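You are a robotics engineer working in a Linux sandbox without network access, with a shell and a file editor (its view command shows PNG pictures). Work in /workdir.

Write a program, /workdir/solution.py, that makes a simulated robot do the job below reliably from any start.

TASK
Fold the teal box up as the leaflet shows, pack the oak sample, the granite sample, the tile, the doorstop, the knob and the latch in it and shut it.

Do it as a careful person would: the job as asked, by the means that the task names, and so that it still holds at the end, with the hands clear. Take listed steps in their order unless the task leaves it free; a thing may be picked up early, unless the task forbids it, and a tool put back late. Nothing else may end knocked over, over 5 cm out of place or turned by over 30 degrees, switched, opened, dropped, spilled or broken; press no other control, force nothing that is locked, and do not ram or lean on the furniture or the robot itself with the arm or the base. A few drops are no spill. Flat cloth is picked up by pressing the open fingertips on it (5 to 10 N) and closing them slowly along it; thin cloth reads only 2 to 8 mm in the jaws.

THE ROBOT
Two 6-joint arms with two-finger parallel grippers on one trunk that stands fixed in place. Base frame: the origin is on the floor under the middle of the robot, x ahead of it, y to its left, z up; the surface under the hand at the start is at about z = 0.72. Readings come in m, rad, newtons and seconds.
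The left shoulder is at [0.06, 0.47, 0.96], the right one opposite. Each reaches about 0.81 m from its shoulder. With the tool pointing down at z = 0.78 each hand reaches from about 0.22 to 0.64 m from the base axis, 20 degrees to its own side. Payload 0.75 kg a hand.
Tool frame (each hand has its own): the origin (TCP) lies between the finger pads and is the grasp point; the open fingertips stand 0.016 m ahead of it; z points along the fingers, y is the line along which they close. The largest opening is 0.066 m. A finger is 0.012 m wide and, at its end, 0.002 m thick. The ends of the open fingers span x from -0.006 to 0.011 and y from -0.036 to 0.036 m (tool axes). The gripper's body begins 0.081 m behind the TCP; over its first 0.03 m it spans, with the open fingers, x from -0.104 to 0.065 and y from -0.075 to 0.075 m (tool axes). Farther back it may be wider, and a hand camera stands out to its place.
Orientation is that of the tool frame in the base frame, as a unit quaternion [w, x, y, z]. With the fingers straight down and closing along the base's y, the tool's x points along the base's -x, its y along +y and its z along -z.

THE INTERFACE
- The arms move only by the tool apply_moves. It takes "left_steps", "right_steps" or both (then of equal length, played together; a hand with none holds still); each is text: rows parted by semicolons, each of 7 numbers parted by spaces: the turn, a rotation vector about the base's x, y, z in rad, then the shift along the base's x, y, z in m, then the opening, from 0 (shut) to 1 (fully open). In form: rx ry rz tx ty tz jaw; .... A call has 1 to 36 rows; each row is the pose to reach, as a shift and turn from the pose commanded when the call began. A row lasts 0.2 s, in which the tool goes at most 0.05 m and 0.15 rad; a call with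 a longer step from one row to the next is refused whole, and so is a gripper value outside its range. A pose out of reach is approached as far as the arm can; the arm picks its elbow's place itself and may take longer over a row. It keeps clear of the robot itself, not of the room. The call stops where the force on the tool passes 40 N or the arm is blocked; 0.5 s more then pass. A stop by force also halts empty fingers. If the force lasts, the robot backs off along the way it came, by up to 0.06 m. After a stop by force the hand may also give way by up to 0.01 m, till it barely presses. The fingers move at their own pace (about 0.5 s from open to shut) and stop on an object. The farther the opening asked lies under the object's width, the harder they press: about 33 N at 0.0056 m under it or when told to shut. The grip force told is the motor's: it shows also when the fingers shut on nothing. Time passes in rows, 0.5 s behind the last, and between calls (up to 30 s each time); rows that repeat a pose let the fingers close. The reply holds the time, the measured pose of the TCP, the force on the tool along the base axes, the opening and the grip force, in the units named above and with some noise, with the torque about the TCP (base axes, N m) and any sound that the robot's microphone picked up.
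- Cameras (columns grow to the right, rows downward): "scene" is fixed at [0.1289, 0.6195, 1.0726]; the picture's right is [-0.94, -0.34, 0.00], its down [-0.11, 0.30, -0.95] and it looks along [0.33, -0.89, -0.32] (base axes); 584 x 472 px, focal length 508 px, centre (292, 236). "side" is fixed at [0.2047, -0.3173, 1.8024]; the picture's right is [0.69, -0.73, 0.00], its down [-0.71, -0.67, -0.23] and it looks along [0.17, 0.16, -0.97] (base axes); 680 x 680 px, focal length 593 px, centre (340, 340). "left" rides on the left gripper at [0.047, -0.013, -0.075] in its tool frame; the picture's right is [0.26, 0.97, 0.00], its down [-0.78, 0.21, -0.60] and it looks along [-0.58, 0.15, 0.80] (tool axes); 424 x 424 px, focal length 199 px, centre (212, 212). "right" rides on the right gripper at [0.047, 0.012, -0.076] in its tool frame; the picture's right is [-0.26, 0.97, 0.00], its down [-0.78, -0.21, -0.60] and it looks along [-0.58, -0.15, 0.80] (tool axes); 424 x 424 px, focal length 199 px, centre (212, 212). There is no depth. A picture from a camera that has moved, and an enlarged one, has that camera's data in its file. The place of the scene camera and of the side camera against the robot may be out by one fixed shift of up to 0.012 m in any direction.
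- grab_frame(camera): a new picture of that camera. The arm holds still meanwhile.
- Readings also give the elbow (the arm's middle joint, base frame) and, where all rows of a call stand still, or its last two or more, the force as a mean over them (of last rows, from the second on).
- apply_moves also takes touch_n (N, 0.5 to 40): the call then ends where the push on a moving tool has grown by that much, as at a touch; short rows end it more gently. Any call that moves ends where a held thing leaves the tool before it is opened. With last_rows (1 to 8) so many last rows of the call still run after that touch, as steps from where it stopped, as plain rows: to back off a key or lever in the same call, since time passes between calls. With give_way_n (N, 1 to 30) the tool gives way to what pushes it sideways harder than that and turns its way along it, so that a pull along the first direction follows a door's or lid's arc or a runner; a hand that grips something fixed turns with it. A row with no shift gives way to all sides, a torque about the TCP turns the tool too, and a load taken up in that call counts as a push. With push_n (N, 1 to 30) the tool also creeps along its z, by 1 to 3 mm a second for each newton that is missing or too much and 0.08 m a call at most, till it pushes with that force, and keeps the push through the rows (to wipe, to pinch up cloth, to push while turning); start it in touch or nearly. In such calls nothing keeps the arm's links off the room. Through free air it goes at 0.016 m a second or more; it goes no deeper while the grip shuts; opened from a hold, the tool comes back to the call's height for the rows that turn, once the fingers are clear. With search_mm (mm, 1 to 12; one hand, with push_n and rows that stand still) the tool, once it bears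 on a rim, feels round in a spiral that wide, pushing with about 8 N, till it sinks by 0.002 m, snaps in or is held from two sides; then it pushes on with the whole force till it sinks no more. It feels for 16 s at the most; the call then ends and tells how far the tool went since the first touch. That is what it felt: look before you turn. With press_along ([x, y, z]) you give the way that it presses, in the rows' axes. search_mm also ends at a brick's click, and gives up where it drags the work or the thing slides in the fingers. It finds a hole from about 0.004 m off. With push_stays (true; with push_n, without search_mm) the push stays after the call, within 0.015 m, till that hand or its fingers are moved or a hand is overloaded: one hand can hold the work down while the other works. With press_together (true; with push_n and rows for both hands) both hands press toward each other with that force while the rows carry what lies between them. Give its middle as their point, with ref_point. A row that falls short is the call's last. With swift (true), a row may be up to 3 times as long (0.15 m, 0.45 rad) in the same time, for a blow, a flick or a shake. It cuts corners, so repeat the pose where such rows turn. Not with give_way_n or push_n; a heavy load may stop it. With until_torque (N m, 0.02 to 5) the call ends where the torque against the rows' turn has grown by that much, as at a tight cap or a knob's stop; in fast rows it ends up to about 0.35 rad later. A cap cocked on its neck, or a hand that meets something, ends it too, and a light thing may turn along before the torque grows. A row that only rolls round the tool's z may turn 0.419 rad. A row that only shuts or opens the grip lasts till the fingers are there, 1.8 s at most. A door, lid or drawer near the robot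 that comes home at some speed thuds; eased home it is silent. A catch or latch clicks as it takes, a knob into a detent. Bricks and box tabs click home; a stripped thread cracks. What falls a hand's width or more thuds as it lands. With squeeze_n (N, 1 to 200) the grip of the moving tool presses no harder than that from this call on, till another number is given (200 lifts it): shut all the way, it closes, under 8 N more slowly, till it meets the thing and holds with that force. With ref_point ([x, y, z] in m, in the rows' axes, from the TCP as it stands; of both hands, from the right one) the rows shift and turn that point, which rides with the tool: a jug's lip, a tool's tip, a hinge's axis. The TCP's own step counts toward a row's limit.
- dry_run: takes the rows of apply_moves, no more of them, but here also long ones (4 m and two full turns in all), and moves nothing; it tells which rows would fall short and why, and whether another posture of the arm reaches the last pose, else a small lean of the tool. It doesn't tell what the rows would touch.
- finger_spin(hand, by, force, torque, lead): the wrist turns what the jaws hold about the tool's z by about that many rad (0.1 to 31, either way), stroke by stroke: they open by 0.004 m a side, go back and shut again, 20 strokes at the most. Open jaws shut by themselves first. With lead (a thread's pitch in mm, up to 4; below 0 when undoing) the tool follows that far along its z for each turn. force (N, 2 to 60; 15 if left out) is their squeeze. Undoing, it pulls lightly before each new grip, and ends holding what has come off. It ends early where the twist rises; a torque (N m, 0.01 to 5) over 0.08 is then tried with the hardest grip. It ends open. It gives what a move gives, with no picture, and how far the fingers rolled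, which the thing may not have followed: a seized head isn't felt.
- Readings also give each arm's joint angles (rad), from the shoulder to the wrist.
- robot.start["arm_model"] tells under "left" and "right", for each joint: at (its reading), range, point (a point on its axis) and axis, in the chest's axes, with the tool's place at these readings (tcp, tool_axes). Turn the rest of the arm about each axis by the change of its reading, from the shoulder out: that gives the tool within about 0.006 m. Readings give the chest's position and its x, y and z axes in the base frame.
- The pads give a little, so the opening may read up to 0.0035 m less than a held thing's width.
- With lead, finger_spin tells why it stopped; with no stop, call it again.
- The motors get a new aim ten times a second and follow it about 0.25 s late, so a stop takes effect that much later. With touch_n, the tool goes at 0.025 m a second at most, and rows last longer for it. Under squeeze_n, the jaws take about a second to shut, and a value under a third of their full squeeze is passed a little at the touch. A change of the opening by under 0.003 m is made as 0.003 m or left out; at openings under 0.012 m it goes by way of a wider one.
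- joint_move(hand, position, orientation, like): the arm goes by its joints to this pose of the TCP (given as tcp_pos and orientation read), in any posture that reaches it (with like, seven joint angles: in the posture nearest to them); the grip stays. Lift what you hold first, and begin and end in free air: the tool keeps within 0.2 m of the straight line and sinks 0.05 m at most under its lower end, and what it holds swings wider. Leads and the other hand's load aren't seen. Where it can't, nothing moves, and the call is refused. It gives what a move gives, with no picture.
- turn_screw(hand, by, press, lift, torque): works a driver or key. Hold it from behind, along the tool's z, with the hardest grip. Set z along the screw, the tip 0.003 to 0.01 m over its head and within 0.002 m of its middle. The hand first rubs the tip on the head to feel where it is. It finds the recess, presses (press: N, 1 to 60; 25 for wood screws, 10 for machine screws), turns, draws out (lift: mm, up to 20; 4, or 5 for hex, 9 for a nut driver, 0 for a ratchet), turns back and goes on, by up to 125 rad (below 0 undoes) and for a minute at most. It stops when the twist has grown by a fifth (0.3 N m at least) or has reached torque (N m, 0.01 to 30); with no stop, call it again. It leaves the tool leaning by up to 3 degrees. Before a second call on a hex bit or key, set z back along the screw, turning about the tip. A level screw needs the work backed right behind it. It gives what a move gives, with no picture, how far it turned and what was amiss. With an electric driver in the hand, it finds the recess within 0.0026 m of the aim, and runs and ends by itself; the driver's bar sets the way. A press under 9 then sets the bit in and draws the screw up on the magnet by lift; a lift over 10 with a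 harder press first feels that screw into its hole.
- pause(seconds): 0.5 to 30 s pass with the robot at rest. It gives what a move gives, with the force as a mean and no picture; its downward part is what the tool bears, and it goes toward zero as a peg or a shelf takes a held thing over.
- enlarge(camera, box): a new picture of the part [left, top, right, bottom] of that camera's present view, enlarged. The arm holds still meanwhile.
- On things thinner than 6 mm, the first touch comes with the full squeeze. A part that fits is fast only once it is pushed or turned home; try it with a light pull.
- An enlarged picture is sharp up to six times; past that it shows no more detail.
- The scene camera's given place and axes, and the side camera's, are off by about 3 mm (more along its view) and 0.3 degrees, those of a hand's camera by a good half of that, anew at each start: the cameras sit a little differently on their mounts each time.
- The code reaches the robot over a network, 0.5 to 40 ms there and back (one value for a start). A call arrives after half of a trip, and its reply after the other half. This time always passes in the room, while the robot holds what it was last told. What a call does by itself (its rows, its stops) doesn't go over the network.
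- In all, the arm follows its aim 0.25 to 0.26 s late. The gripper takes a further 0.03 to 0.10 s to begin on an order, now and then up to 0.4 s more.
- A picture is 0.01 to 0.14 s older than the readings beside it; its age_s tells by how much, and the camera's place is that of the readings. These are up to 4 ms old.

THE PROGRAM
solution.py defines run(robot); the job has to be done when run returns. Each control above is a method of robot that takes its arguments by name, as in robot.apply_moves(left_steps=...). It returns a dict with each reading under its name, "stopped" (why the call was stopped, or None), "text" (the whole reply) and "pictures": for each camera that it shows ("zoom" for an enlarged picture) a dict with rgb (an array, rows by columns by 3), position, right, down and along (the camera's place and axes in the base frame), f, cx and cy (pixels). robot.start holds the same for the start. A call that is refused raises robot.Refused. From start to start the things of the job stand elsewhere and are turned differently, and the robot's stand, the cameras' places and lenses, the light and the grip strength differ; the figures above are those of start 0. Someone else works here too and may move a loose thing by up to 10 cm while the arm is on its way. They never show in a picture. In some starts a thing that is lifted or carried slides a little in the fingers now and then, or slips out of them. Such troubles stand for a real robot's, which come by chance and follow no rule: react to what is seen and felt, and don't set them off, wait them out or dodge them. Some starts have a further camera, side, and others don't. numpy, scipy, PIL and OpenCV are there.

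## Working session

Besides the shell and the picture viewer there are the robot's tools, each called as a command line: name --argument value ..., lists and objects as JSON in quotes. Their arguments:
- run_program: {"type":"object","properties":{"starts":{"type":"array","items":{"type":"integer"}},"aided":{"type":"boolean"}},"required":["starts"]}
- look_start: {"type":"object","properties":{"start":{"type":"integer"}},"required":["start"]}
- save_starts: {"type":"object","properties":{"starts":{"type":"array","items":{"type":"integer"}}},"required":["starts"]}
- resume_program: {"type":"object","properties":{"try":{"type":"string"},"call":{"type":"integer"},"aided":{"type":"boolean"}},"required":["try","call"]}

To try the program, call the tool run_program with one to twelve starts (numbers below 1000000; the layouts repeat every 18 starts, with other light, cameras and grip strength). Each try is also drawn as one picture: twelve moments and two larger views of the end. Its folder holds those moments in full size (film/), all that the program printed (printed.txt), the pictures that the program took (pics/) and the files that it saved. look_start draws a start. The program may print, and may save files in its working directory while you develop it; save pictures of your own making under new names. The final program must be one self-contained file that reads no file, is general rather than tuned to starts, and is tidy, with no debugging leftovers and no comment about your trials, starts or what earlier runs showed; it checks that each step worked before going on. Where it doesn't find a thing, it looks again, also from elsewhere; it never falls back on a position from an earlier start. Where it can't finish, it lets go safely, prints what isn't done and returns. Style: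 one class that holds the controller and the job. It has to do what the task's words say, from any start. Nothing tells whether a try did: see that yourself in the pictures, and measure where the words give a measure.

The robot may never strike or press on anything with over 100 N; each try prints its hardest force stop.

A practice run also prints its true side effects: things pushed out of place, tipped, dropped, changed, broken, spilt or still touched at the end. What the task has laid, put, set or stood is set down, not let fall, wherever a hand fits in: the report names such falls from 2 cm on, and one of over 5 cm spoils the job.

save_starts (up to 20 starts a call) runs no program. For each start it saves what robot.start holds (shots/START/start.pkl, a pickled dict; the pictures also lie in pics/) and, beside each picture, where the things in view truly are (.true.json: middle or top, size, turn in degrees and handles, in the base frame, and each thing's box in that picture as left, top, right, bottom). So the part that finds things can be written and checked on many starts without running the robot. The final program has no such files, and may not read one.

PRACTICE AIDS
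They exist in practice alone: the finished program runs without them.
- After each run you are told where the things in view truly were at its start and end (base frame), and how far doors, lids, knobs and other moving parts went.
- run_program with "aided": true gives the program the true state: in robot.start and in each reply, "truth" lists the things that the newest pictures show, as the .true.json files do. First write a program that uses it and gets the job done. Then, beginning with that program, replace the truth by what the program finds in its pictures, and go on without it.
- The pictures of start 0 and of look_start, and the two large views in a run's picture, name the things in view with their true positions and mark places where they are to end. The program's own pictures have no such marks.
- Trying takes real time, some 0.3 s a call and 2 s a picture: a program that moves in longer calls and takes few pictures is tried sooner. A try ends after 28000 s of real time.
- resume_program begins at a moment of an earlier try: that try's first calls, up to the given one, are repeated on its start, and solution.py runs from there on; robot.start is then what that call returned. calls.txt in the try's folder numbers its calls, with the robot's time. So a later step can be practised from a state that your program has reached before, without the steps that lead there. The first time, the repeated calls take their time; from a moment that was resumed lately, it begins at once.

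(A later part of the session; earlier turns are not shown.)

```bash
cd /workdir && sed -n 1330,1720p solution.py
```

```text
        outline = apply(self.box, rim_points(self.bends))
        for i, (x, y, height, lean_x, lean_y) in enumerate(CALIBRATION_SPOTS):
            tips = vec(x, side * y, TABLE + height)
            ahead = tips + height * vec(lean_x, -side * lean_y, -1)
            target = outline[np.linalg.norm(outline - ahead, axis=1).argmin()].copy()
            target[2] = min(target[2], tips[2] - 0.7 * np.linalg.norm((target - tips)[:2]))
            if self.point_at(hand, tips, target, 90 * (i % 2), ROLLS[i // 2 % 2:][:1]) \
                    or self.point_at(hand, tips, target, 90 * (i % 2)):
                views.append(self.view(hand))
        grey = usual_grey(views)
        arm.lens, arm.fingers = dict(mount=views[0].mount, f=views[0].f, centre=views[0].centre), finger_mask(grey)
        return [prepare(view, arm.fingers) for view in views], mount_shift(views[0], grey)

    def get_ready(self):
        """Find the blank, learn the arms' errors on it, and find the leaflet, the table and the things."""
        self.park('left')
        self.find_blank()
        prior = np.r_[self.place, np.zeros(len(self.state()) - 3)]
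        spread, views = spreads((50, 50, 20), 0, UNKNOWN_ARM), []
        for hand in ('right', 'left'):
            more, (mount, misfit) = self.calibrate(hand)
            self.park(hand)
            if misfit < 0.7 and np.abs(mount).max() < 12:
                prior[ERRORS[hand]][6:9], spread[ERRORS[hand]][6:9] = mount, 0.6
            views += more
            state, offsets = fit(views, self.state(), prior, spread, (40, 30, 20, 12, 8, 5, 3, 2, 2))
            self.place = state[PLACE]
            for name, arm in self.arms.items():
                arm.errors = state[ERRORS[name]]
                arm.offset = arm.errors[:6]
            if agreement(more, state_frames(state))[0] < 0.85:
                raise Stuck('the %s hand does not make out the blank' % hand)
        self.leaflet = on_table(find_leaflet([view for view in views if view.hand == 'right'])[0])
        self.look_for_things(views)

    def find_blank(self):
        for y in (-250, -50, -450):
            self.point_at('right', vec(340, min(y, -150), TABLE + 340), vec(400, y, TABLE), 90)
            view = self.view('right')
            self.place = search_place([view], self.bends, vec(400, y + 50, 0), (200, 300, 80), (25, 25, 8))
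            state = fit([view], self.state(), self.state(), spreads((100, 100, 30), 0, UNKNOWN_ARM), (25, 15, 8, 5, 3))[0]
            share, count = agreement([view], state_frames(state))
            if share > 0.85 and count > 80:
                self.place, self.arms['right'].errors = state[PLACE], state[ERRORS['right']]
                return
        raise Stuck('the blank is not to be seen')

    def look_for_things(self, earlier=()):
        """Look the tray and the table over, and again from elsewhere, till every thing has been found."""
        x, y, _ = self.place
        views, tray = [], [(('right', x - 40, y), ('right', x + 60, y))] * int(self.locked)
        for spots in (*tray, *SEARCH_SPOTS):
            for hand, *target in spots:
                self.park(HANDS[hand == 'left'])
                self.overlook(hand, vec(*target))
                views.append(prepare(self.view(hand), self.arms[hand].fingers))
            if earlier:
                self.table = table_map([*earlier, *views])
            found = find_things([*earlier, *views], LOOKS, self.table, vec(150, min(y - 130, -450)), vec(800, 520))
            if len(found) == len(KINDS):
                break
        for name, place in found.items():
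            self.note_place(name, place)
        missing = [name for name in KINDS if name not in found and name not in self.packed]
        if missing:
            raise Stuck('not to be seen: ' + ', '.join(missing))

    # ------------------------------------------------------------ folding
    def take_hold(self, path, opening, hand='right'):
        """Come to the first frame of a path, look, and go on to the second; `path` gives the frames afresh."""
        self.approach(hand, path(), opening)
        self.glance(hand)
        self.move(hand, path()[:2], step=15, settle=True)
        return path()

    def hold_down(self, hand, path):
        self.approach(hand, path, 0)
        self.move(hand, shift(z=8) @ path[-1], settle=True)
        self.press(hand, path[-1], 20)

    @staticmethod
    def ear_pinch(ear, angle, width, height=0.0):
        """The inner fingertip stands just behind an ear's hinge, the outer one beyond the ear's end."""
        inward = -5 * np.sign(PANELS[ear].hinge[0, 1] * PANELS[ear].hinge[0, 3])
        return facing(PANELS[ear].hinge @ shift(-3.2, inward, CARD / 2 + height), angle, 0, off=width / 2)

    def pinch_path(self, ear):
        return [self.ear_pinch(ear, 87.6, 63, 45)] + [self.ear_pinch(ear, angle, 60) for angle in sweep(88, 138)]

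    def handiest_ear(self, ears):
        def room(ear):
            corners = apply(self.box, np.insert(PANELS[ear].outline, 2, 0, 1))
            return min(self.room('right', self.box @ self.pinch_path(ear)), within(self.table, corners).min() + 10, 30) \
                - 4 * self.tries['tip ear', (ear,), 0]
        return max(ears, key=room)

    def tip_ear(self, ear):
        """Tip a flat ear up by its end edge, so that it can be taken hold of."""
        arm = self.arms['right']
        self.make_room([('right', self.pinch_path(ear))], (ear,))
        self.approach('right', self.pinch_path(ear), OPEN)
        self.glance('right')
        level = (87.4, 88.8, 86.0, 87.4)[self.attempt % 4]  # the arm's true tilt is not known that well
        self.move('right', self.ear_pinch(ear, level, 64, 5), settle=True)
        self.move('right', self.ear_pinch(ear, level, 64), push=8)
        try:
            if self.jaws('right', 0, squeeze=7) > 52:
                self.move('right', self.ear_pinch(ear, 93, arm.width), twist=0.5, push=16)
            for angle, push in ((102, None), (120, None), (138, None), (138, 2)):
                if arm.width > 45:
                    self.move('right', self.ear_pinch(ear, angle, arm.width), twist=2.4, push=push)
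            if arm.width <= 45:
                raise Slip('the ear slid out from between the fingers')
        except Slip:  # a slanting finger that opens on the card would pierce it
            self.move('right', shift(z=16) @ self.aim('right') @ arm.roll, step=6, push=0, frame=BASE)
            raise
        self.jaws('right', arm.width + 3.5)
        self.move('right', self.ear_pinch(ear, 138, OPEN, 2), push=0)
        self.jaws('right', OPEN)
        self.move('right', [self.ear_pinch(ear, 110, OPEN, height) for height in (4, 45)])

    def ear_edges(self, ear, angle, height=0.0, outward=0.0):
        """The fingers lie against the long edges of a tipped ear, whose side wall stands at `angle`.

        They reach only a little below the ear, or a tip would wedge in the slit beside it."""
        hinge = PANELS[PANELS[ear].parent].hinge
        along = 126 * np.sign(hinge[1, 1] * PANELS[ear].hinge[1, 3])
        height += np.clip(28 * np.tan(np.radians(self.bends[ear])) - 4.8, 4.5, 7.5) + min(angle / 12, 2.5)
        return facing(hinge @ turn('y', -angle) @ shift(25.4 + outward, along, height), 90, 0)

    @staticmethod
    def wall_path(side, first=65, top=140):
        hinge = PANELS[side].hinge
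        return [facing(hinge, first, 74, off=22)] + [facing(hinge, angle, 26) for angle in sweep(first, top)]

    def raise_side(self, ear):
        """Hold a tipped ear by its edges, take the blank to where there is room, and turn the side wall up a little."""
        side, lifting = PANELS[ear].parent, [self.ear_edges(ear, angle) for angle in sweep(0, 56)]
        plan = self.plan_slide([('right', lifting), ('right', self.wall_path(side))], (), {ear: lifting[0]})
        onward = [*plan.path, *plan.path[-1] @ inverse(lifting[0]) @ lifting] if plan.route is not None else lifting
        self.take_hold(lambda: [self.ear_edges(ear, 0, 45), lifting[0], *onward], 60)
        self.grip('right', 36, 48, squeeze=25)
        if plan.route is not None:
            self.slide(plan)
        self.move('right', lifting)
        self.wait(5)
        self.move('right', [self.ear_edges(ear, angle) for angle in sweep(46, 28)])
        self.jaws('right', 49)
        self.arms['right'].jaw = 58
        self.move('right', [self.ear_edges(ear, 28, 10, 3), self.ear_edges(ear, 28, 60, 3)], step=12)

    def take_flap(self, name, angle, length, radius, path, along=0.0):
        """Shut the jaws on a flap's faces, `radius` from its hinge; the hand may point more steeply than the flap lies."""
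        hinge, slant = PANELS[name].hinge, np.radians(angle - self.bends[name])
        out = (radius - 3 * np.sin(slant)) * np.cos(slant)
        outer, inner = length * np.sin(slant) + CARD / 2, out * np.tan(slant) - CARD / 2
        off = (outer + inner) / 2
        self.take_hold(lambda: [facing(hinge, angle, reach, along, off) for reach in (length + 25, out)] + list(path),
                       max(outer - inner + 10, 26))
        self.grip('right', 1.5, 26)
        self.move('right', facing(hinge, angle, radius, along), step=6)
        if self.arms['right'].width < 1.2:
            raise Slip('the %s has slid out of the fingers' % name)

    def stand_side(self, side):
        """Bend a side wall far past upright and hold it there, so that it springs back to about upright."""
        hinge, first = PANELS[side].hinge, max(65, self.bends[side])
        top = 140 if max(self.bends[ear] for ear in EARS if PANELS[ear].parent == side) < 50 else 92  # ears meet the floor
        path = self.wall_path(side, first, top)
        self.make_room([('right', path)])
        self.take_flap(side, first, 49, 26, path[1:])
        self.move('right', path[1:])
        self.wait(20)
        self.move('right', [facing(hinge, angle, 26) for angle in sweep(top, 82)])
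        self.jaws('right', 22)
        self.move('right', facing(hinge, 82, 74))

    def ear_grip(self, ear, angle, out=42.0, depth=14.0):
        """The hand comes down along the hinge of an upright ear and has it between the fingers."""
        hinge = crease(ear, self.bends)
        up = np.sign(hinge[2, 1])
        return hinge @ turn('y', -angle) @ shift(out, up * (21.7 - depth), 0) @ turn('x', 90 * up)

    def ear_path(self, ear):
        rest = self.bends[ear]
        return [self.ear_grip(ear, rest, depth=-35)] + [self.ear_grip(ear, angle) for angle in sweep(rest, 158)]

    def turn_ears(self, *ears):
        """Turn the ears of one side wall in, while the left hand holds the front flap down."""
        tips = shift(-55 if ears[0][-1] == '+' else 55, 183, CARD) @ turn('x', -35) @ DOWN @ turn('z', 90)
        hold = [shift(z=40) @ tips, tips]
        self.make_room([('left', hold)] + [('right', self.ear_path(ear)) for ear in ears], ('front', 'inner'))
        self.hold_down('left', hold)
        for ear in ears:
            side = PANELS[ear].parent
            path = self.take_hold(lambda: self.ear_path(ear), 24)
            self.grip('right', 1.5, 9)
            self.move('right', path[2:], twist=8)
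            self.wait(15)
            self.bends[side] = 88.0  # the ear draws its wall upright, from where that springs back a little
            self.move('right', [self.ear_grip(ear, angle) for angle in sweep(146, 90)], twist=8)
            self.jaws('right', 16)
            self.move('right', self.ear_grip(ear, 90, depth=-30))
            self.bends.update({ear: 89.0, side: 82.0})
        self.move('left', hold[0], push=0)

    @staticmethod
    def tipping(wall, grip, top):
        """A path that comes to a grip on the tray and tips the tray over a wall's hinge."""
        hinge = PANELS[wall].hinge
        return [grip @ shift(z=-55)] + [hinge @ turn('y', angle) @ inverse(hinge) @ grip for angle in sweep(0, top)]

    def tip_tray(self, path, newtons, seconds, opening):
        """The table bends the flat wall that the tray is tipped over, which then stands off it."""
        self.move('right', path[2:], push=newtons)
        self.wait(seconds)
        self.move('right', path[:0:-1], push=0)
        self.jaws('right', opening)
        self.move('right', path[0])

    def start_front(self):
        def path():
            return self.tipping('front', self.ear_grip('front ear-', self.bends['front ear-'], 32, 28), 50)
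        self.make_room([('right', path())], ('front',))
        frames = self.take_hold(path, 22)
        self.grip('right', 1.5, 9)
        self.tip_tray(frames, 10, 10, 16)

    def raise_front(self):
        """Take the whole front flap deep between the fingers and bring the front wall upright."""
        hinge = PANELS['front'].hinge
        path = [facing(hinge, angle, 34) for angle in sweep(45, 90)]
        self.make_room([('right', [facing(hinge, 45, 120, off=24)] + path)])
        straight = np.clip(1 - (self.bends['rim'] + self.bends['inner'] - 5) / (45 - self.bends['front']), 0, 1)
        self.take_flap('front', 45, 49 + 45 * straight, 33 + 10 * straight, path)  # a bent flap lets the fingers in deeper
        self.jaws('right', 10)
        self.move('right', path[0], step=6)
        self.grip('right', 1.2, 6)
        self.move('right', path)
        self.wait(15)
        self.move('right', [facing(hinge, angle, 34) for angle in sweep(90, 50)])
        self.jaws('right', 30)
        self.move('right', facing(hinge, 50, 125))

    @staticmethod
    def rim_grip(front, rim, out=1.3):
        """The fingertips lie on the narrow rim, and the fingers keep the inner wall in line with it."""
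        return facing(crease('rim', {'front': front}), rim, out)

    def curl_path(self):
        """The grip begins too deep, since the card slides out till the crease is at the fingertips, but never in."""
        front, rim = self.bends['front'], self.bends['rim']
        return [self.rim_grip(front, rim, 85), self.rim_grip(front - 1, rim, -3)] \
            + [self.rim_grip(front - 6, angle) for angle in sweep(rim, 146 - front)]

    def curl_rim(self):
        """Bend the crease at the front wall's top, while the wall is kept low."""
        self.make_room([('right', self.curl_path())])
        path = self.take_hold(self.curl_path, 26)
        front = self.bends['front']
        self.check_box('right')
        self.grip('right', 1.5, 9)
        self.move('right', path[2:], push=5)
        self.wait(10)
        self.move('right', [self.rim_grip(front - 3, angle) for angle in sweep(141 - front, 50)], push=0)
        self.jaws('right', 24)
        self.move('right', self.rim_grip(front - 3, 50, 85))

    @staticmethod
    def astride(y, z, lean, width):
        """The fingers stand astride the front wall, the outer one's tip at y and z."""
        return facing(shift(0, y, z) @ turn('z', 90), 90 - lean, 0, off=-width / 2)

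    def roll_in(self):
        """The right hand holds the floor down; the left one stands the front wall up and rolls its top over the ears."""
        tips = shift(0, -42, CARD) @ turn('x', 28) @ DOWN
        hold = [shift(z=60) @ tips, tips]
        path = [self.astride(*key[:4]) for key in ROLLING]
        self.make_room([('left', path), ('right', hold)])
        self.hold_down('right', hold)
        self.approach('left', path, 50)
        self.glance('left')
        for frame, (*_, width, push) in zip(path[1:], ROLLING[1:]):
            self.arms['left'].jaw = width
            if not self.rub('left', frame, push) or frame is path[-3]:
                self.press('right', tips, 20 if width > 30 else 11)  # toward the end the wall levers the floor up
        self.seat_tabs('left')
        self.move('right', hold[0], push=0)

    def seat_tabs(self, hand):
        """Squeeze the front wall's layers together, so that the tabs get over their slots, and stroke them down."""
        for _ in range(3):
            width = self.jaws(hand, 0)
            if width < 9.6:
                break
            self.jaws(hand, width + 5)  # rocking the fingers lifts the tabs, which scrape on the floor
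            self.rub(hand, self.astride(103.5, 15, -6, width + 4), 0)
            self.jaws(hand, 0)
            self.rub(hand, self.astride(103, 17, 5, (width + 9) / 2), 0)
        for height in (12, 7):
            self.jaws(hand, 0)
            self.jaws(hand, 0, squeeze=6)
            self.rub(hand, self.astride(103, height, 0, 9), 8)
            if self.clicks >= 2:
                break
        self.rub(hand, self.astride(103, 12, 0, 9), 0)
        self.jaws(hand, 24, squeeze=6)
        self.move(hand, self.astride(110, 90, 0, 24))

    def rub(self, hand, frame, push):
        """Move with the card between the fingers; the robot stops short of the end if the card gives way."""
        try:
            self.move(hand, frame, step=10, twist=4, push=push)
        except Slip as trouble:
            if 'left the tool' not in str(trouble):
                raise
            arm = self.arms[hand]
            arm.way = vec(0, -1, -1, 0, 0, 0)  # such a stop leaves the arm hanging below its command
            arm.command = self.command(hand, arm.q)
            return False
        return True

    @staticmethod
    def front_grip(height=26.0):
        return facing(shift(0, 98.1, CARD / 2) @ turn('z', 90), 90, height)

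    def lock_front(self):
        """Press the front wall's top down square and its tabs home; if they haven't clicked by then, seat them anew."""
        press = [self.front_grip(height) @ turn('z', 90) for height in (75, 51)]
        pinch = [self.front_grip(80), self.front_grip(18)]
        hand = max(HANDS, key=lambda hand: self.room_for(self.place[None], [(hand, press), (hand, pinch)])[0])
        self.make_room([(hand, press), (hand, pinch)])
        self.park(HANDS[hand == 'left'])
        self.approach(hand, press, OPEN)
        self.glance(hand)
        self.move(hand, shift(z=8) @ press[1], settle=True)
        self.press(hand, press[1], 22 if self.locked else 25)
        self.squared = self.locked
        self.move(hand, press[0], push=0)
        if not self.locked:
            self.take_hold(lambda: pinch, 46, hand=hand)
            self.seat_tabs(hand)

    def start_back(self):
        path = self.tipping('back', self.front_grip(), 75)
        self.make_room([('right', path)], ('back',))
        self.take_hold(lambda: path, 30)
        self.grip('right', 5, 11)
        self.squared = False
        self.tip_tray(path, 5, 5, 30)

    # ------------------------------------------------------------ packing
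    def thing_places(self):
        """Places of all the things, packed or not, in the base frame."""
        return {**self.things, **{name: self.from_box(spot) for name, spot in self.packed.items()}}

    def from_box(self, spots):
        spots = np.asarray(spots, float)
        return np.concatenate([apply(self.box, spots * (1, 1, 0))[..., :2], spots[..., 2:] + self.place[2]], -1)

    def note_place(self, name, place):
        """Keep a thing's place: in the box's frame if it lies packed, else in the base frame."""
        spot = vec(*apply(inverse(self.box), vec(*place[:2], TABLE))[:2], place[2] - self.place[2])
        self.things.pop(name, None)
        self.packed.pop(name, None)
        if self.locked and stowed(name, spot):
            self.packed[name] = spot
        else:
            self.things[name] = place

    def lying(self, place):
        """Frame of a thing that lies on the table, or on the tray's floor."""
        return on_table(place) @ shift(z=CARD * self.in_tray(place))

    def obstacles(self, but):
        """Points along the edges of the box and round the tops of the other things."""
        rim = rim_points(self.bends, 6)
        walls = rim[(rim[:, 2] > 20) & (rim[:, 2] < 60)]
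        points = [apply(self.box, np.r_[rim, walls * (1, 1, 0.65), walls * (1, 1, 0.3)])]
        for name, place in self.thing_places().items():
            if name != but:
                kind = KINDS[name]
                points += [apply(on_table(place), along_outline(kind.outline * size, 6, kind.height)) for size in (1, 0.4)]
        return np.concatenate(points)

    @staticmethod
    def hover(grips):
        """From where the hand's camera has in view what is to be gripped."""
        frames = grips @ shift(z=-HOVER / 2)
        frames[..., 2, 3] = grips[..., 2, 3] + HOVER
        return frames
```

```bash
cd /workdir && sed -n 1720,2080p solution.py
```

```text
        return frames

    def usable(self, hand, grips, width, points):
        """Margins of grips that are come to from above."""
        rooms = self.room(hand, np.stack([shift(z=HOVER) @ grips, self.hover(grips), grips], 1), ROLLS[:1])
        for i in np.flatnonzero(rooms > 0):
            rooms[i] = min(rooms[i], 2 * hand_gap(grips[i], width, points) + 6)
        return rooms

    def plan_move(self, name, goals, costs=0.0):
        """The best hand and grip to take a thing to one of these places, where it has to lie free."""
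        kind, points = KINDS[name], self.obstacles(name)
        local = np.abs(apply(inverse(on_table(goals)), points)[..., :2])
        apart = np.linalg.norm(local, axis=-1) - kind.radius if kind.round else (local - kind.outline.max(0)).max(-1)
        costs = costs - np.minimum(apart.min(1), 12)
        free = [i for i in np.argsort(costs, kind='stable') if apart[i].min() > 3][:300]
        if not free:
            return None
        goals, costs = goals[free], costs[free]
        best, plan = -np.inf, None
        tight = self.in_tray(self.things[name]) or self.attempt > 4  # by its ends, a block barely goes between the fingers
        for hand, roll, (about, width, skews) in itertools.product(HANDS, ROLLS, kind.grips[:4 if tight else 2]):
            grips = [shift(kind.hold, 0, 7.5 + lean / 20 if kind.domed else 11.5) @ turn('z', about) @ shift(-depth)
                     @ turn('y', lean) @ DOWN @ shift(z=6) @ roll for lean, depth in zip(LEANS, DEPTHS)]
            askew = shift(kind.hold) @ turn('z', skews) @ shift(-kind.hold)
            starts, opening = self.lying(self.things[name]) @ askew, np.clip(width + 24, 50, OPEN)
            takes = np.array([self.usable(hand, starts @ grip, opening, points) for grip in grips])
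            takes = np.where(takes > 4, np.minimum(takes, 16), -np.inf) - LEANS[:, None] / 3 \
                - (not kind.round) * np.abs(skews) / 2 - 14 * (about % 180 > 0)
            if takes.max() + 16 - costs.min() <= best:
                continue
            puts = np.array([self.usable(hand, on_table(goals) @ shift(z=CARD) @ grip, width + 6, points) for grip in grips])
            puts = np.where(puts > 4, np.minimum(puts, 16), -np.inf) - costs
            tilts = np.abs(LEANS[:, None] - LEANS)
            scores = takes.max(1)[:, None] + puts.max(1) - np.where(tilts > 20, np.inf, tilts / 2)
            if scores.max() > best:
                best, (i, j) = scores.max(), np.unravel_index(scores.argmax(), scores.shape)
                k = takes[i].argmax()
                plan = SimpleNamespace(name=name, hand=hand, width=width, opening=opening, take=askew[k] @ grips[i],
                                       put=grips[j], goal=goals[puts[j].argmax()], score=best, means=self.lift_over)
        return plan

    def plan_packing(self, name):
        """A move to one of the thing's own slots; for the last thing, or where that keeps failing, to any free spot."""
        slots, yaws = KINDS[name].slots, range(0, 360, 30) if KINDS[name].round else (90, -90)
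        plan = self.plan_move(name, self.from_box([(x, y, yaw) for x, y in slots for yaw in yaws]))
        if plan is None and (self.attempt > 2 or len(self.things) == 1):
            spots = grid_of(range(-65, 66, 5), range(-85, 66, 5), (0, 90, 180, -90))
            spots = spots[stowed(name, spots)]
            plan = self.plan_move(name, self.from_box(spots), cKDTree(slots).query(spots[:, :2])[0] / 3)
        return plan

    def plan_fetch(self, name, route=None):
        """A move to a free spot of the table, clear of a route of the box, where the left hand can take the thing upright."""
        spots = grid_of(range(280, 561, 40), range(80, 401, 40), range(0, 360, 45))
        far = np.linalg.norm(spots[:, :2] - SHOULDER['left'][:2], axis=1)
        good = (within(self.table, spots) > 45) & (far < 540) & (self.clearance(on_table(spots)[:, :3, 3]) > 80)
        good &= self.gaps_to(self.place[None] if route is None else route, spots[:, :2]).min(0) > KINDS[name].radius + 25
        costs = far / 50 - np.minimum(within(self.table, spots), 140) / 10
        return self.plan_move(name, spots[good], costs[good]) if good.any() else None

    def plan_drag(self, name):
        """A way to draw a flat-topped thing along the table, to where it lies freer or nearer to a hand."""
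        kind, place, points = KINDS[name], self.things[name], self.obstacles(name)
        hand = min(HANDS, key=lambda hand: np.linalg.norm(place[:2] - SHOULDER[hand][:2]))
        lengths = np.arange(0, 141, 10)[:, None]
        ways = place + lengths[..., None] * turn('z', np.arange(0, 360, 15))[:, :3, 0]
        gaps = np.minimum.reduce([cKDTree(points[points[:, 2] < TABLE + 35, :2]).query(ways[..., :2])[0],
                                  within(self.table, ways), self.clearance(on_table(ways)[..., :3, 3])]) - kind.radius
        far = np.maximum(np.linalg.norm(ways[..., :2] - SHOULDER[hand][:2], axis=-1) - 530, 0)
        clear = np.minimum.accumulate(gaps) > min(gaps[0, 0], 4) - 1
        merits = np.where(clear, np.minimum(gaps, 35) - far / 3 - lengths / 12, -np.inf)
        goal = ways.reshape(-1, 3)[merits.argmax()]
        headings, leans = grid_of(range(0, 360, 15), LEANS).T
        tips = np.concatenate([shift(kind.hold, 0, kind.height) @ turn('z', headings) @ turn('y', leans) @ DOWN @ turn('z', roll)
                               for roll in (90, -90)])
        rooms = np.minimum(*(self.usable(hand, on_table(end) @ tips, 0, points) for end in (place, goal)))
        scores = np.where(rooms > 4, np.minimum(rooms, 16) - np.tile(leans, 2) / 3, -np.inf)
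        if kind.round or self.in_tray(place) or merits.max() < merits[0, 0] + 3 or np.isinf(scores.max()):
            return None
        return SimpleNamespace(name=name, hand=hand, take=tips[scores.argmax()], goal=goal, score=scores.max(), means=self.drag)

    def clear_way(self, route):
        """Set aside the things that lie on a route of the box."""
        for name in sorted(self.things, key=lambda name: -self.things[name][1]):
            for _ in range(3):
                in_way = self.gaps_to(route, self.things[name][None, :2]).min() < KINDS[name].radius + 9
                if plan := in_way and self.plan_fetch(name, route):
                    self.move_thing(plan)

    def move_thing(self, plan):
        """Look at a thing from just over it and bring it to the plan's goal; if it lies elsewhere now, it needs another plan."""
        hand, planned = plan.hand, self.things[plan.name]
        self.park(HANDS[hand == 'left'])
        take = self.lying(planned) @ plan.take
        self.approach(hand, [self.hover(take), take], OPEN, BASE, ROLLS[:1])
        self.handling = True
        place = self.spot(hand, plan.name)
        take = self.lying(place) @ plan.take
        if np.abs((place - planned) * (1, 1, 0.7)).max() < 12 and self.room(hand, take[None], ROLLS[:1]) > 0:
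            plan.means(plan, take)
        self.handling = False

    def drag(self, plan, take):
        hand, put = plan.hand, self.lying(plan.goal) @ plan.take
        self.jaws(hand, 0)
        self.move(hand, shift(z=12) @ take, settle=True, frame=BASE)
        self.move(hand, take, step=6, push=6, frame=BASE)
        self.move(hand, put, step=8, frame=BASE)
        self.things[plan.name] = plan.goal
        self.move(hand, shift(z=40) @ put, step=15, push=0, frame=BASE)

    def lift_over(self, plan, take):
        name, hand, arm = plan.name, plan.hand, self.arms[plan.hand]
        up, put = shift(z=HOVER), self.lying(plan.goal) @ plan.put
        arm.jaw = plan.opening
        self.move(hand, shift(z=30) @ take, settle=True, frame=BASE)
        if KINDS[name].domed:  # only its foot can be held, with the fingertips on the table
            self.move(hand, shift(z=7) @ take, step=15, settle=True, frame=BASE)
            self.move(hand, take, push=4, frame=BASE)
        else:
            self.move(hand, take, step=15, settle=True, frame=BASE)
        self.grip(hand, 12, plan.width + 8, squeeze=KINDS[name].squeeze)
        try:
            self.move(hand, up @ take, step=7, push=0, frame=BASE)
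            self.carry(hand, put)
            if self.in_tray(plan.goal):
                self.check_box(hand, KINDS[name].radius)
            self.move(hand, shift(z=25) @ put, step=15, settle=True, frame=BASE)
            self.move(hand, put, step=8, push=3, frame=BASE)
            if arm.width < 10:
                raise Slip('the %s has slipped out' % name)
        except Slip:
            if arm.width > 10:
                self.put_back(hand, take)
            raise
        self.jaws(hand, arm.width + 9)
        self.note_place(name, plan.goal)
        self.move(hand, up @ put, step=20, push=0, frame=BASE)

    def carry(self, hand, grip):
        """Carry a thing just high enough to pass the walls, however it swings."""
        self.approach(hand, [shift(z=HOVER) @ grip, grip], 0, BASE, ROLLS[:1], height=92)

    def put_back(self, hand, take):
        self.carry(hand, take)
        self.move(hand, take, step=12, push=3, frame=BASE)

    def pack(self):
        """Pack one thing; where none can be, bring the tray or a thing to where it can."""
        def best(planner):
            return max(filter(None, map(planner, self.things)), key=lambda plan: plan.score, default=None)

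        slots = [facing(shift(x, y, CARD) @ turn('z', 90), 70, 8) @ turn('z', 90) for x in (-48, 48) for y in (-54, 50)]
        plan = best(self.plan_packing)
        if plan is None or plan.score < 32:
            self.make_room([('left', [shift(z=HOVER) @ slot, slot]) for slot in slots], clearing=plan is None)
            plan = best(self.plan_packing) or best(self.plan_fetch) or best(self.plan_drag)
        if plan is None:  # the box may stand in the way
            self.make_room([], clearing=False, berth=70.0 + 40 * (self.attempt % 4))
            plan = best(self.plan_packing) or best(self.plan_fetch) or best(self.plan_drag)
        if plan is None:
            raise Slip('no hand can take the ' + ' or the '.join(self.things))
        self.move_thing(plan)

    # ------------------------------------------------------------ shutting
    def bend_flap(self, path, back):
        """Bend a flap of the lid far over, hold it there, and let it come back along a second path."""
        self.make_room([('right', path())])
        frames = self.take_hold(path, 34)
        self.grip('right', 1.5, 9)
        self.move('right', frames[2:], twist=7)
        self.wait(25)
        self.move('right', back, twist=7)
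        self.jaws('right', 26)
        self.move('right', back[-1] @ shift(z=-45))

    @staticmethod
    def wing_grip(wing, back, angle, lid=-2.0):
        """The hand comes along a wing's hinge from the lid's end; toward the end it turns, to keep off the lid."""
        hinge = crease(wing, {'back': back, 'lid': lid})
        way = -np.sign(PANELS[wing].hinge[1, 1])
        return facing(hinge, angle, 33, way * 57) @ turn('y', -way * (87 - angle / 11))

    def wing_path(self, wing):
        rest = self.bends[wing]
        first = self.wing_grip(wing, self.bends['back'], rest, self.bends['lid'])
        first[:3, :3] = self.wing_grip(wing, 28, rest)[:3, :3]
        return [first @ shift(z=-50), first] + [self.wing_grip(wing, 35, angle) for angle in sweep(rest, 168)]

    def bend_wing(self, wing):
        back = [self.wing_grip(wing, 35, angle) for angle in sweep(150, 95)] + [self.wing_grip(wing, 22, 95)]
        self.make_room([('right', path) for path in (*map(self.wing_path, WINGS), self.tuck_path())])
        self.bend_flap(lambda: self.wing_path(wing), back)

    def tuck_path(self):
        rest = max(self.bends['tuck'], 15)
        first, hinge = facing(crease('tuck', self.bends), rest, 20), crease('tuck', {'back': 24})
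        return [first @ shift(z=-50), first] + [facing(hinge, angle, 20) for angle in sweep(rest, 126)]

    def bend_tuck(self):
        self.bend_flap(self.tuck_path, [facing(crease('tuck', {'back': 24}), angle, 20) for angle in sweep(120, 75)])

    @staticmethod
    def on_lid(back, lid, out, angle, off, width=0.0):
        """The hand points from `angle`, with a fingertip `off` the lid's outer face and `out` from its hinge."""
        tip = crease('lid', {'back': back}) @ turn('y', -lid) @ shift(out, 0, -CARD / 2 - off)
        return facing(shift(0, tip[1, 3], tip[2, 3]) @ turn('z', -90), angle, 0, off=-width / 2)

    def fork_path(self, lid):
        return [self.on_lid(90, max(lid + more, least), out, max(lid + more, least) + lean, off, FORK)
                for more, least, out, lean, off in FORKING]

    def tuck_in(self, path):
        """One finger draws the tuck flap in behind the front wall, while the other presses the lid shut."""
        for part in (path[:1], path[1:-2], path[-2], path[-1]):
            self.move('right', part, step=10, twist=4)
            if (self.hand('right') - self.aim('right'))[2, 3] > 12:
                raise Slip('a flap of the lid has caught on a wall')
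        self.move('right', path[-1], push=6)
        self.move('right', shift(y=5) @ path[-1], step=2)
        self.wait(15)
        self.move('right', shift(z=80) @ path[-1], push=0)

    def spread_side(self, side):
        """Lean a side wall outward, to make way for a wing."""
        rooms = {key: self.room('right', self.box @ [handle @ shift(z=-50), handle])
                 for key, handle in self.handles().items() if key[0] == side}
        if rooms and max(rooms.values()) > 0:
            with self.holding_side(max(rooms, key=rooms.get), ()):
                self.wait(1)

    def swing_lid(self):
        """Push the back wall up and the lid over, so that its wings slide down inside the side walls, and shut it."""
        swing, fork = [self.on_lid(*key, 2) for key in SWINGING], self.fork_path(66)[1:]
        for side in SIDES if self.attempt else ():
            self.spread_side(side)
        self.make_room([('right', swing + fork)])
        self.look_for_things()
        if self.things:
            raise Slip('the lid would not clear the ' + ' and the '.join(self.things))
        self.watch()
        self.approach('right', swing + fork, 0)
        before = self.place_from('left')
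        if np.linalg.norm((before - self.place)[:2]) > 14:
            raise Slip('the box is not where it was')
        self.move('right', swing[1:-2], step=15, twist=5)
        self.bends.update(back=90, lid=50)
        pushed = np.linalg.norm((self.place_from('left') - before)[:2])
        if pushed + gap(self.hand('right'), self.aim('right'))[0] > 16:
            self.move('right', swing[-4:-7:-1], step=15, twist=5)
            self.bends.update(back=35, lid=15)
            raise Slip('a wing has caught on a side wall')
        self.move('right', swing[-2:], step=15, twist=5)
        self.arms['right'].jaw = FORK
        self.move('right', self.on_lid(90, 66, 182, 66, 1, FORK), step=10)
        self.tuck_in(fork)

    def press_lid(self):
        """Shut a lid that stands ajar."""
        self.approach('right', self.fork_path(min(self.bends['lid'], 70)), FORK)
        self.glance('right')
        self.tuck_in(self.fork_path(min(self.bends['lid'], 70))[1:])

    # ------------------------------------------------------------ the job
    def next_step(self):
        """What is to be done next, with what, and the bends that it should leave; none once the box is shut."""
        bends = self.bends
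        if bends['back'] > 70 and bends['lid'] > 52:
            shut = bends['back'] + bends['lid'] > 177 and bends['tuck'] > 40
            return None if shut else (self.press_lid, (), SHUT)
        flat = [ear for ear in EARS if bends[PANELS[ear].parent] < 70]
        if flat:
            ear = max(flat, key=lambda name: bends[name] + bends[PANELS[name].parent])
            side = PANELS[ear].parent
            if bends[side] > RAISED:
                return self.stand_side, (side,), {side: 82, ear: bends[ear]}
            if bends[ear] > TIPPED:
                return self.raise_side, (ear,), {side: 24, ear: bends[ear]}
            ear = self.handiest_ear(flat)
            return self.tip_ear, (ear,), {ear: 23}
        if bends['front'] < 75:
            return self.front_step()
        if not self.locked:
            return self.lock_front, (), LOCKED
        if bends['back'] + 0.8 * bends['lid'] < 7:
            return self.start_back, (), {'back': 15, 'lid': -2}
        if not self.squared and self.tries['lock front', (), len(self.packed)] < 3:
            return self.lock_front, (), LOCKED
        if self.things:
            return self.pack, (), None
        for wing in WINGS:
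            if bends[wing] < 85 - 2 * self.tries['bend wing', (wing,), len(KINDS)] and bends['tuck'] < 40:
                return self.bend_wing, (wing,), {wing: 85, 'back': 21, 'lid': -3, 'tuck': min(bends['tuck'], 74) - 5}
        if bends['tuck'] < 55:
            return self.bend_tuck, (), {'tuck': 74, 'back': 21, 'lid': -3}
        return self.swing_lid, (), SHUT

    def front_step(self):
        bends = self.bends
        if bends['rim'] + bends['inner'] > 35 and bends['front'] > 20:
            return self.roll_in, (), LOCKED
        if bends['front'] > 33:
            return self.curl_rim, (), {'front': 43, 'rim': 52}
        if bends['front'] > RAISED:
            return self.raise_front, (), {'front': 44, 'rim': 2, 'front ear+': 88, 'front ear-': 88}
        for mark in '-+':
            ears = tuple(ear for ear in EARS if ear[-1] == mark and bends[ear] < 75)
            if ears:
                return self.turn_ears, ears, {'side' + mark: 82, **dict.fromkeys(ears, 89)}
        return self.start_front, (), {'front': 25, 'front ear-': 88, 'side-': 82}

    def perform(self, action, arguments, bends):
        """Do one step and look at what came of it."""
        try:
            action(*arguments)
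            if bends or not self.things:
                self.survey(bends)
            return
        except (Slip, self.robot.Refused) as trouble:
            print('%s did not work: %s' % (action.__name__.replace('_', ' '), trouble))
        for _ in range(3):
            with contextlib.suppress(Slip, self.robot.Refused):
                self.let_go()
                self.survey(bends)
                if self.handling or action == self.pack:
                    self.look_for_things()
                    self.handling = False
                return
        raise Stuck('the hands do not get to where they can see the box')

    def work(self):
        try:
            self.get_ready()
            while step := self.next_step():
                task = step[0].__name__.replace('_', ' '), step[1], len(self.packed)
                self.attempt = self.tries[task]
                self.tries[task] += 1
                if self.attempt >= MOST_TRIES:
                    raise Stuck('%s keeps failing' % task[0])
                self.perform(*step)
            print('The box is folded, packed and shut.')
        except (Stuck, Slip, self.robot.Refused) as trouble:
            left = [name for name in KINDS if name not in self.packed]
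            print('Not done (%s): the box is %s; not packed: %s.' % (
                trouble, 'not shut' if self.locked else 'neither folded up nor shut', ', '.join(left) or 'nothing'))
            self.let_go()
        for hand in HANDS:
            with contextlib.suppress(Slip, self.robot.Refused):
                self.park(hand)


def run(robot):
    BoxPacker(robot).work()
```

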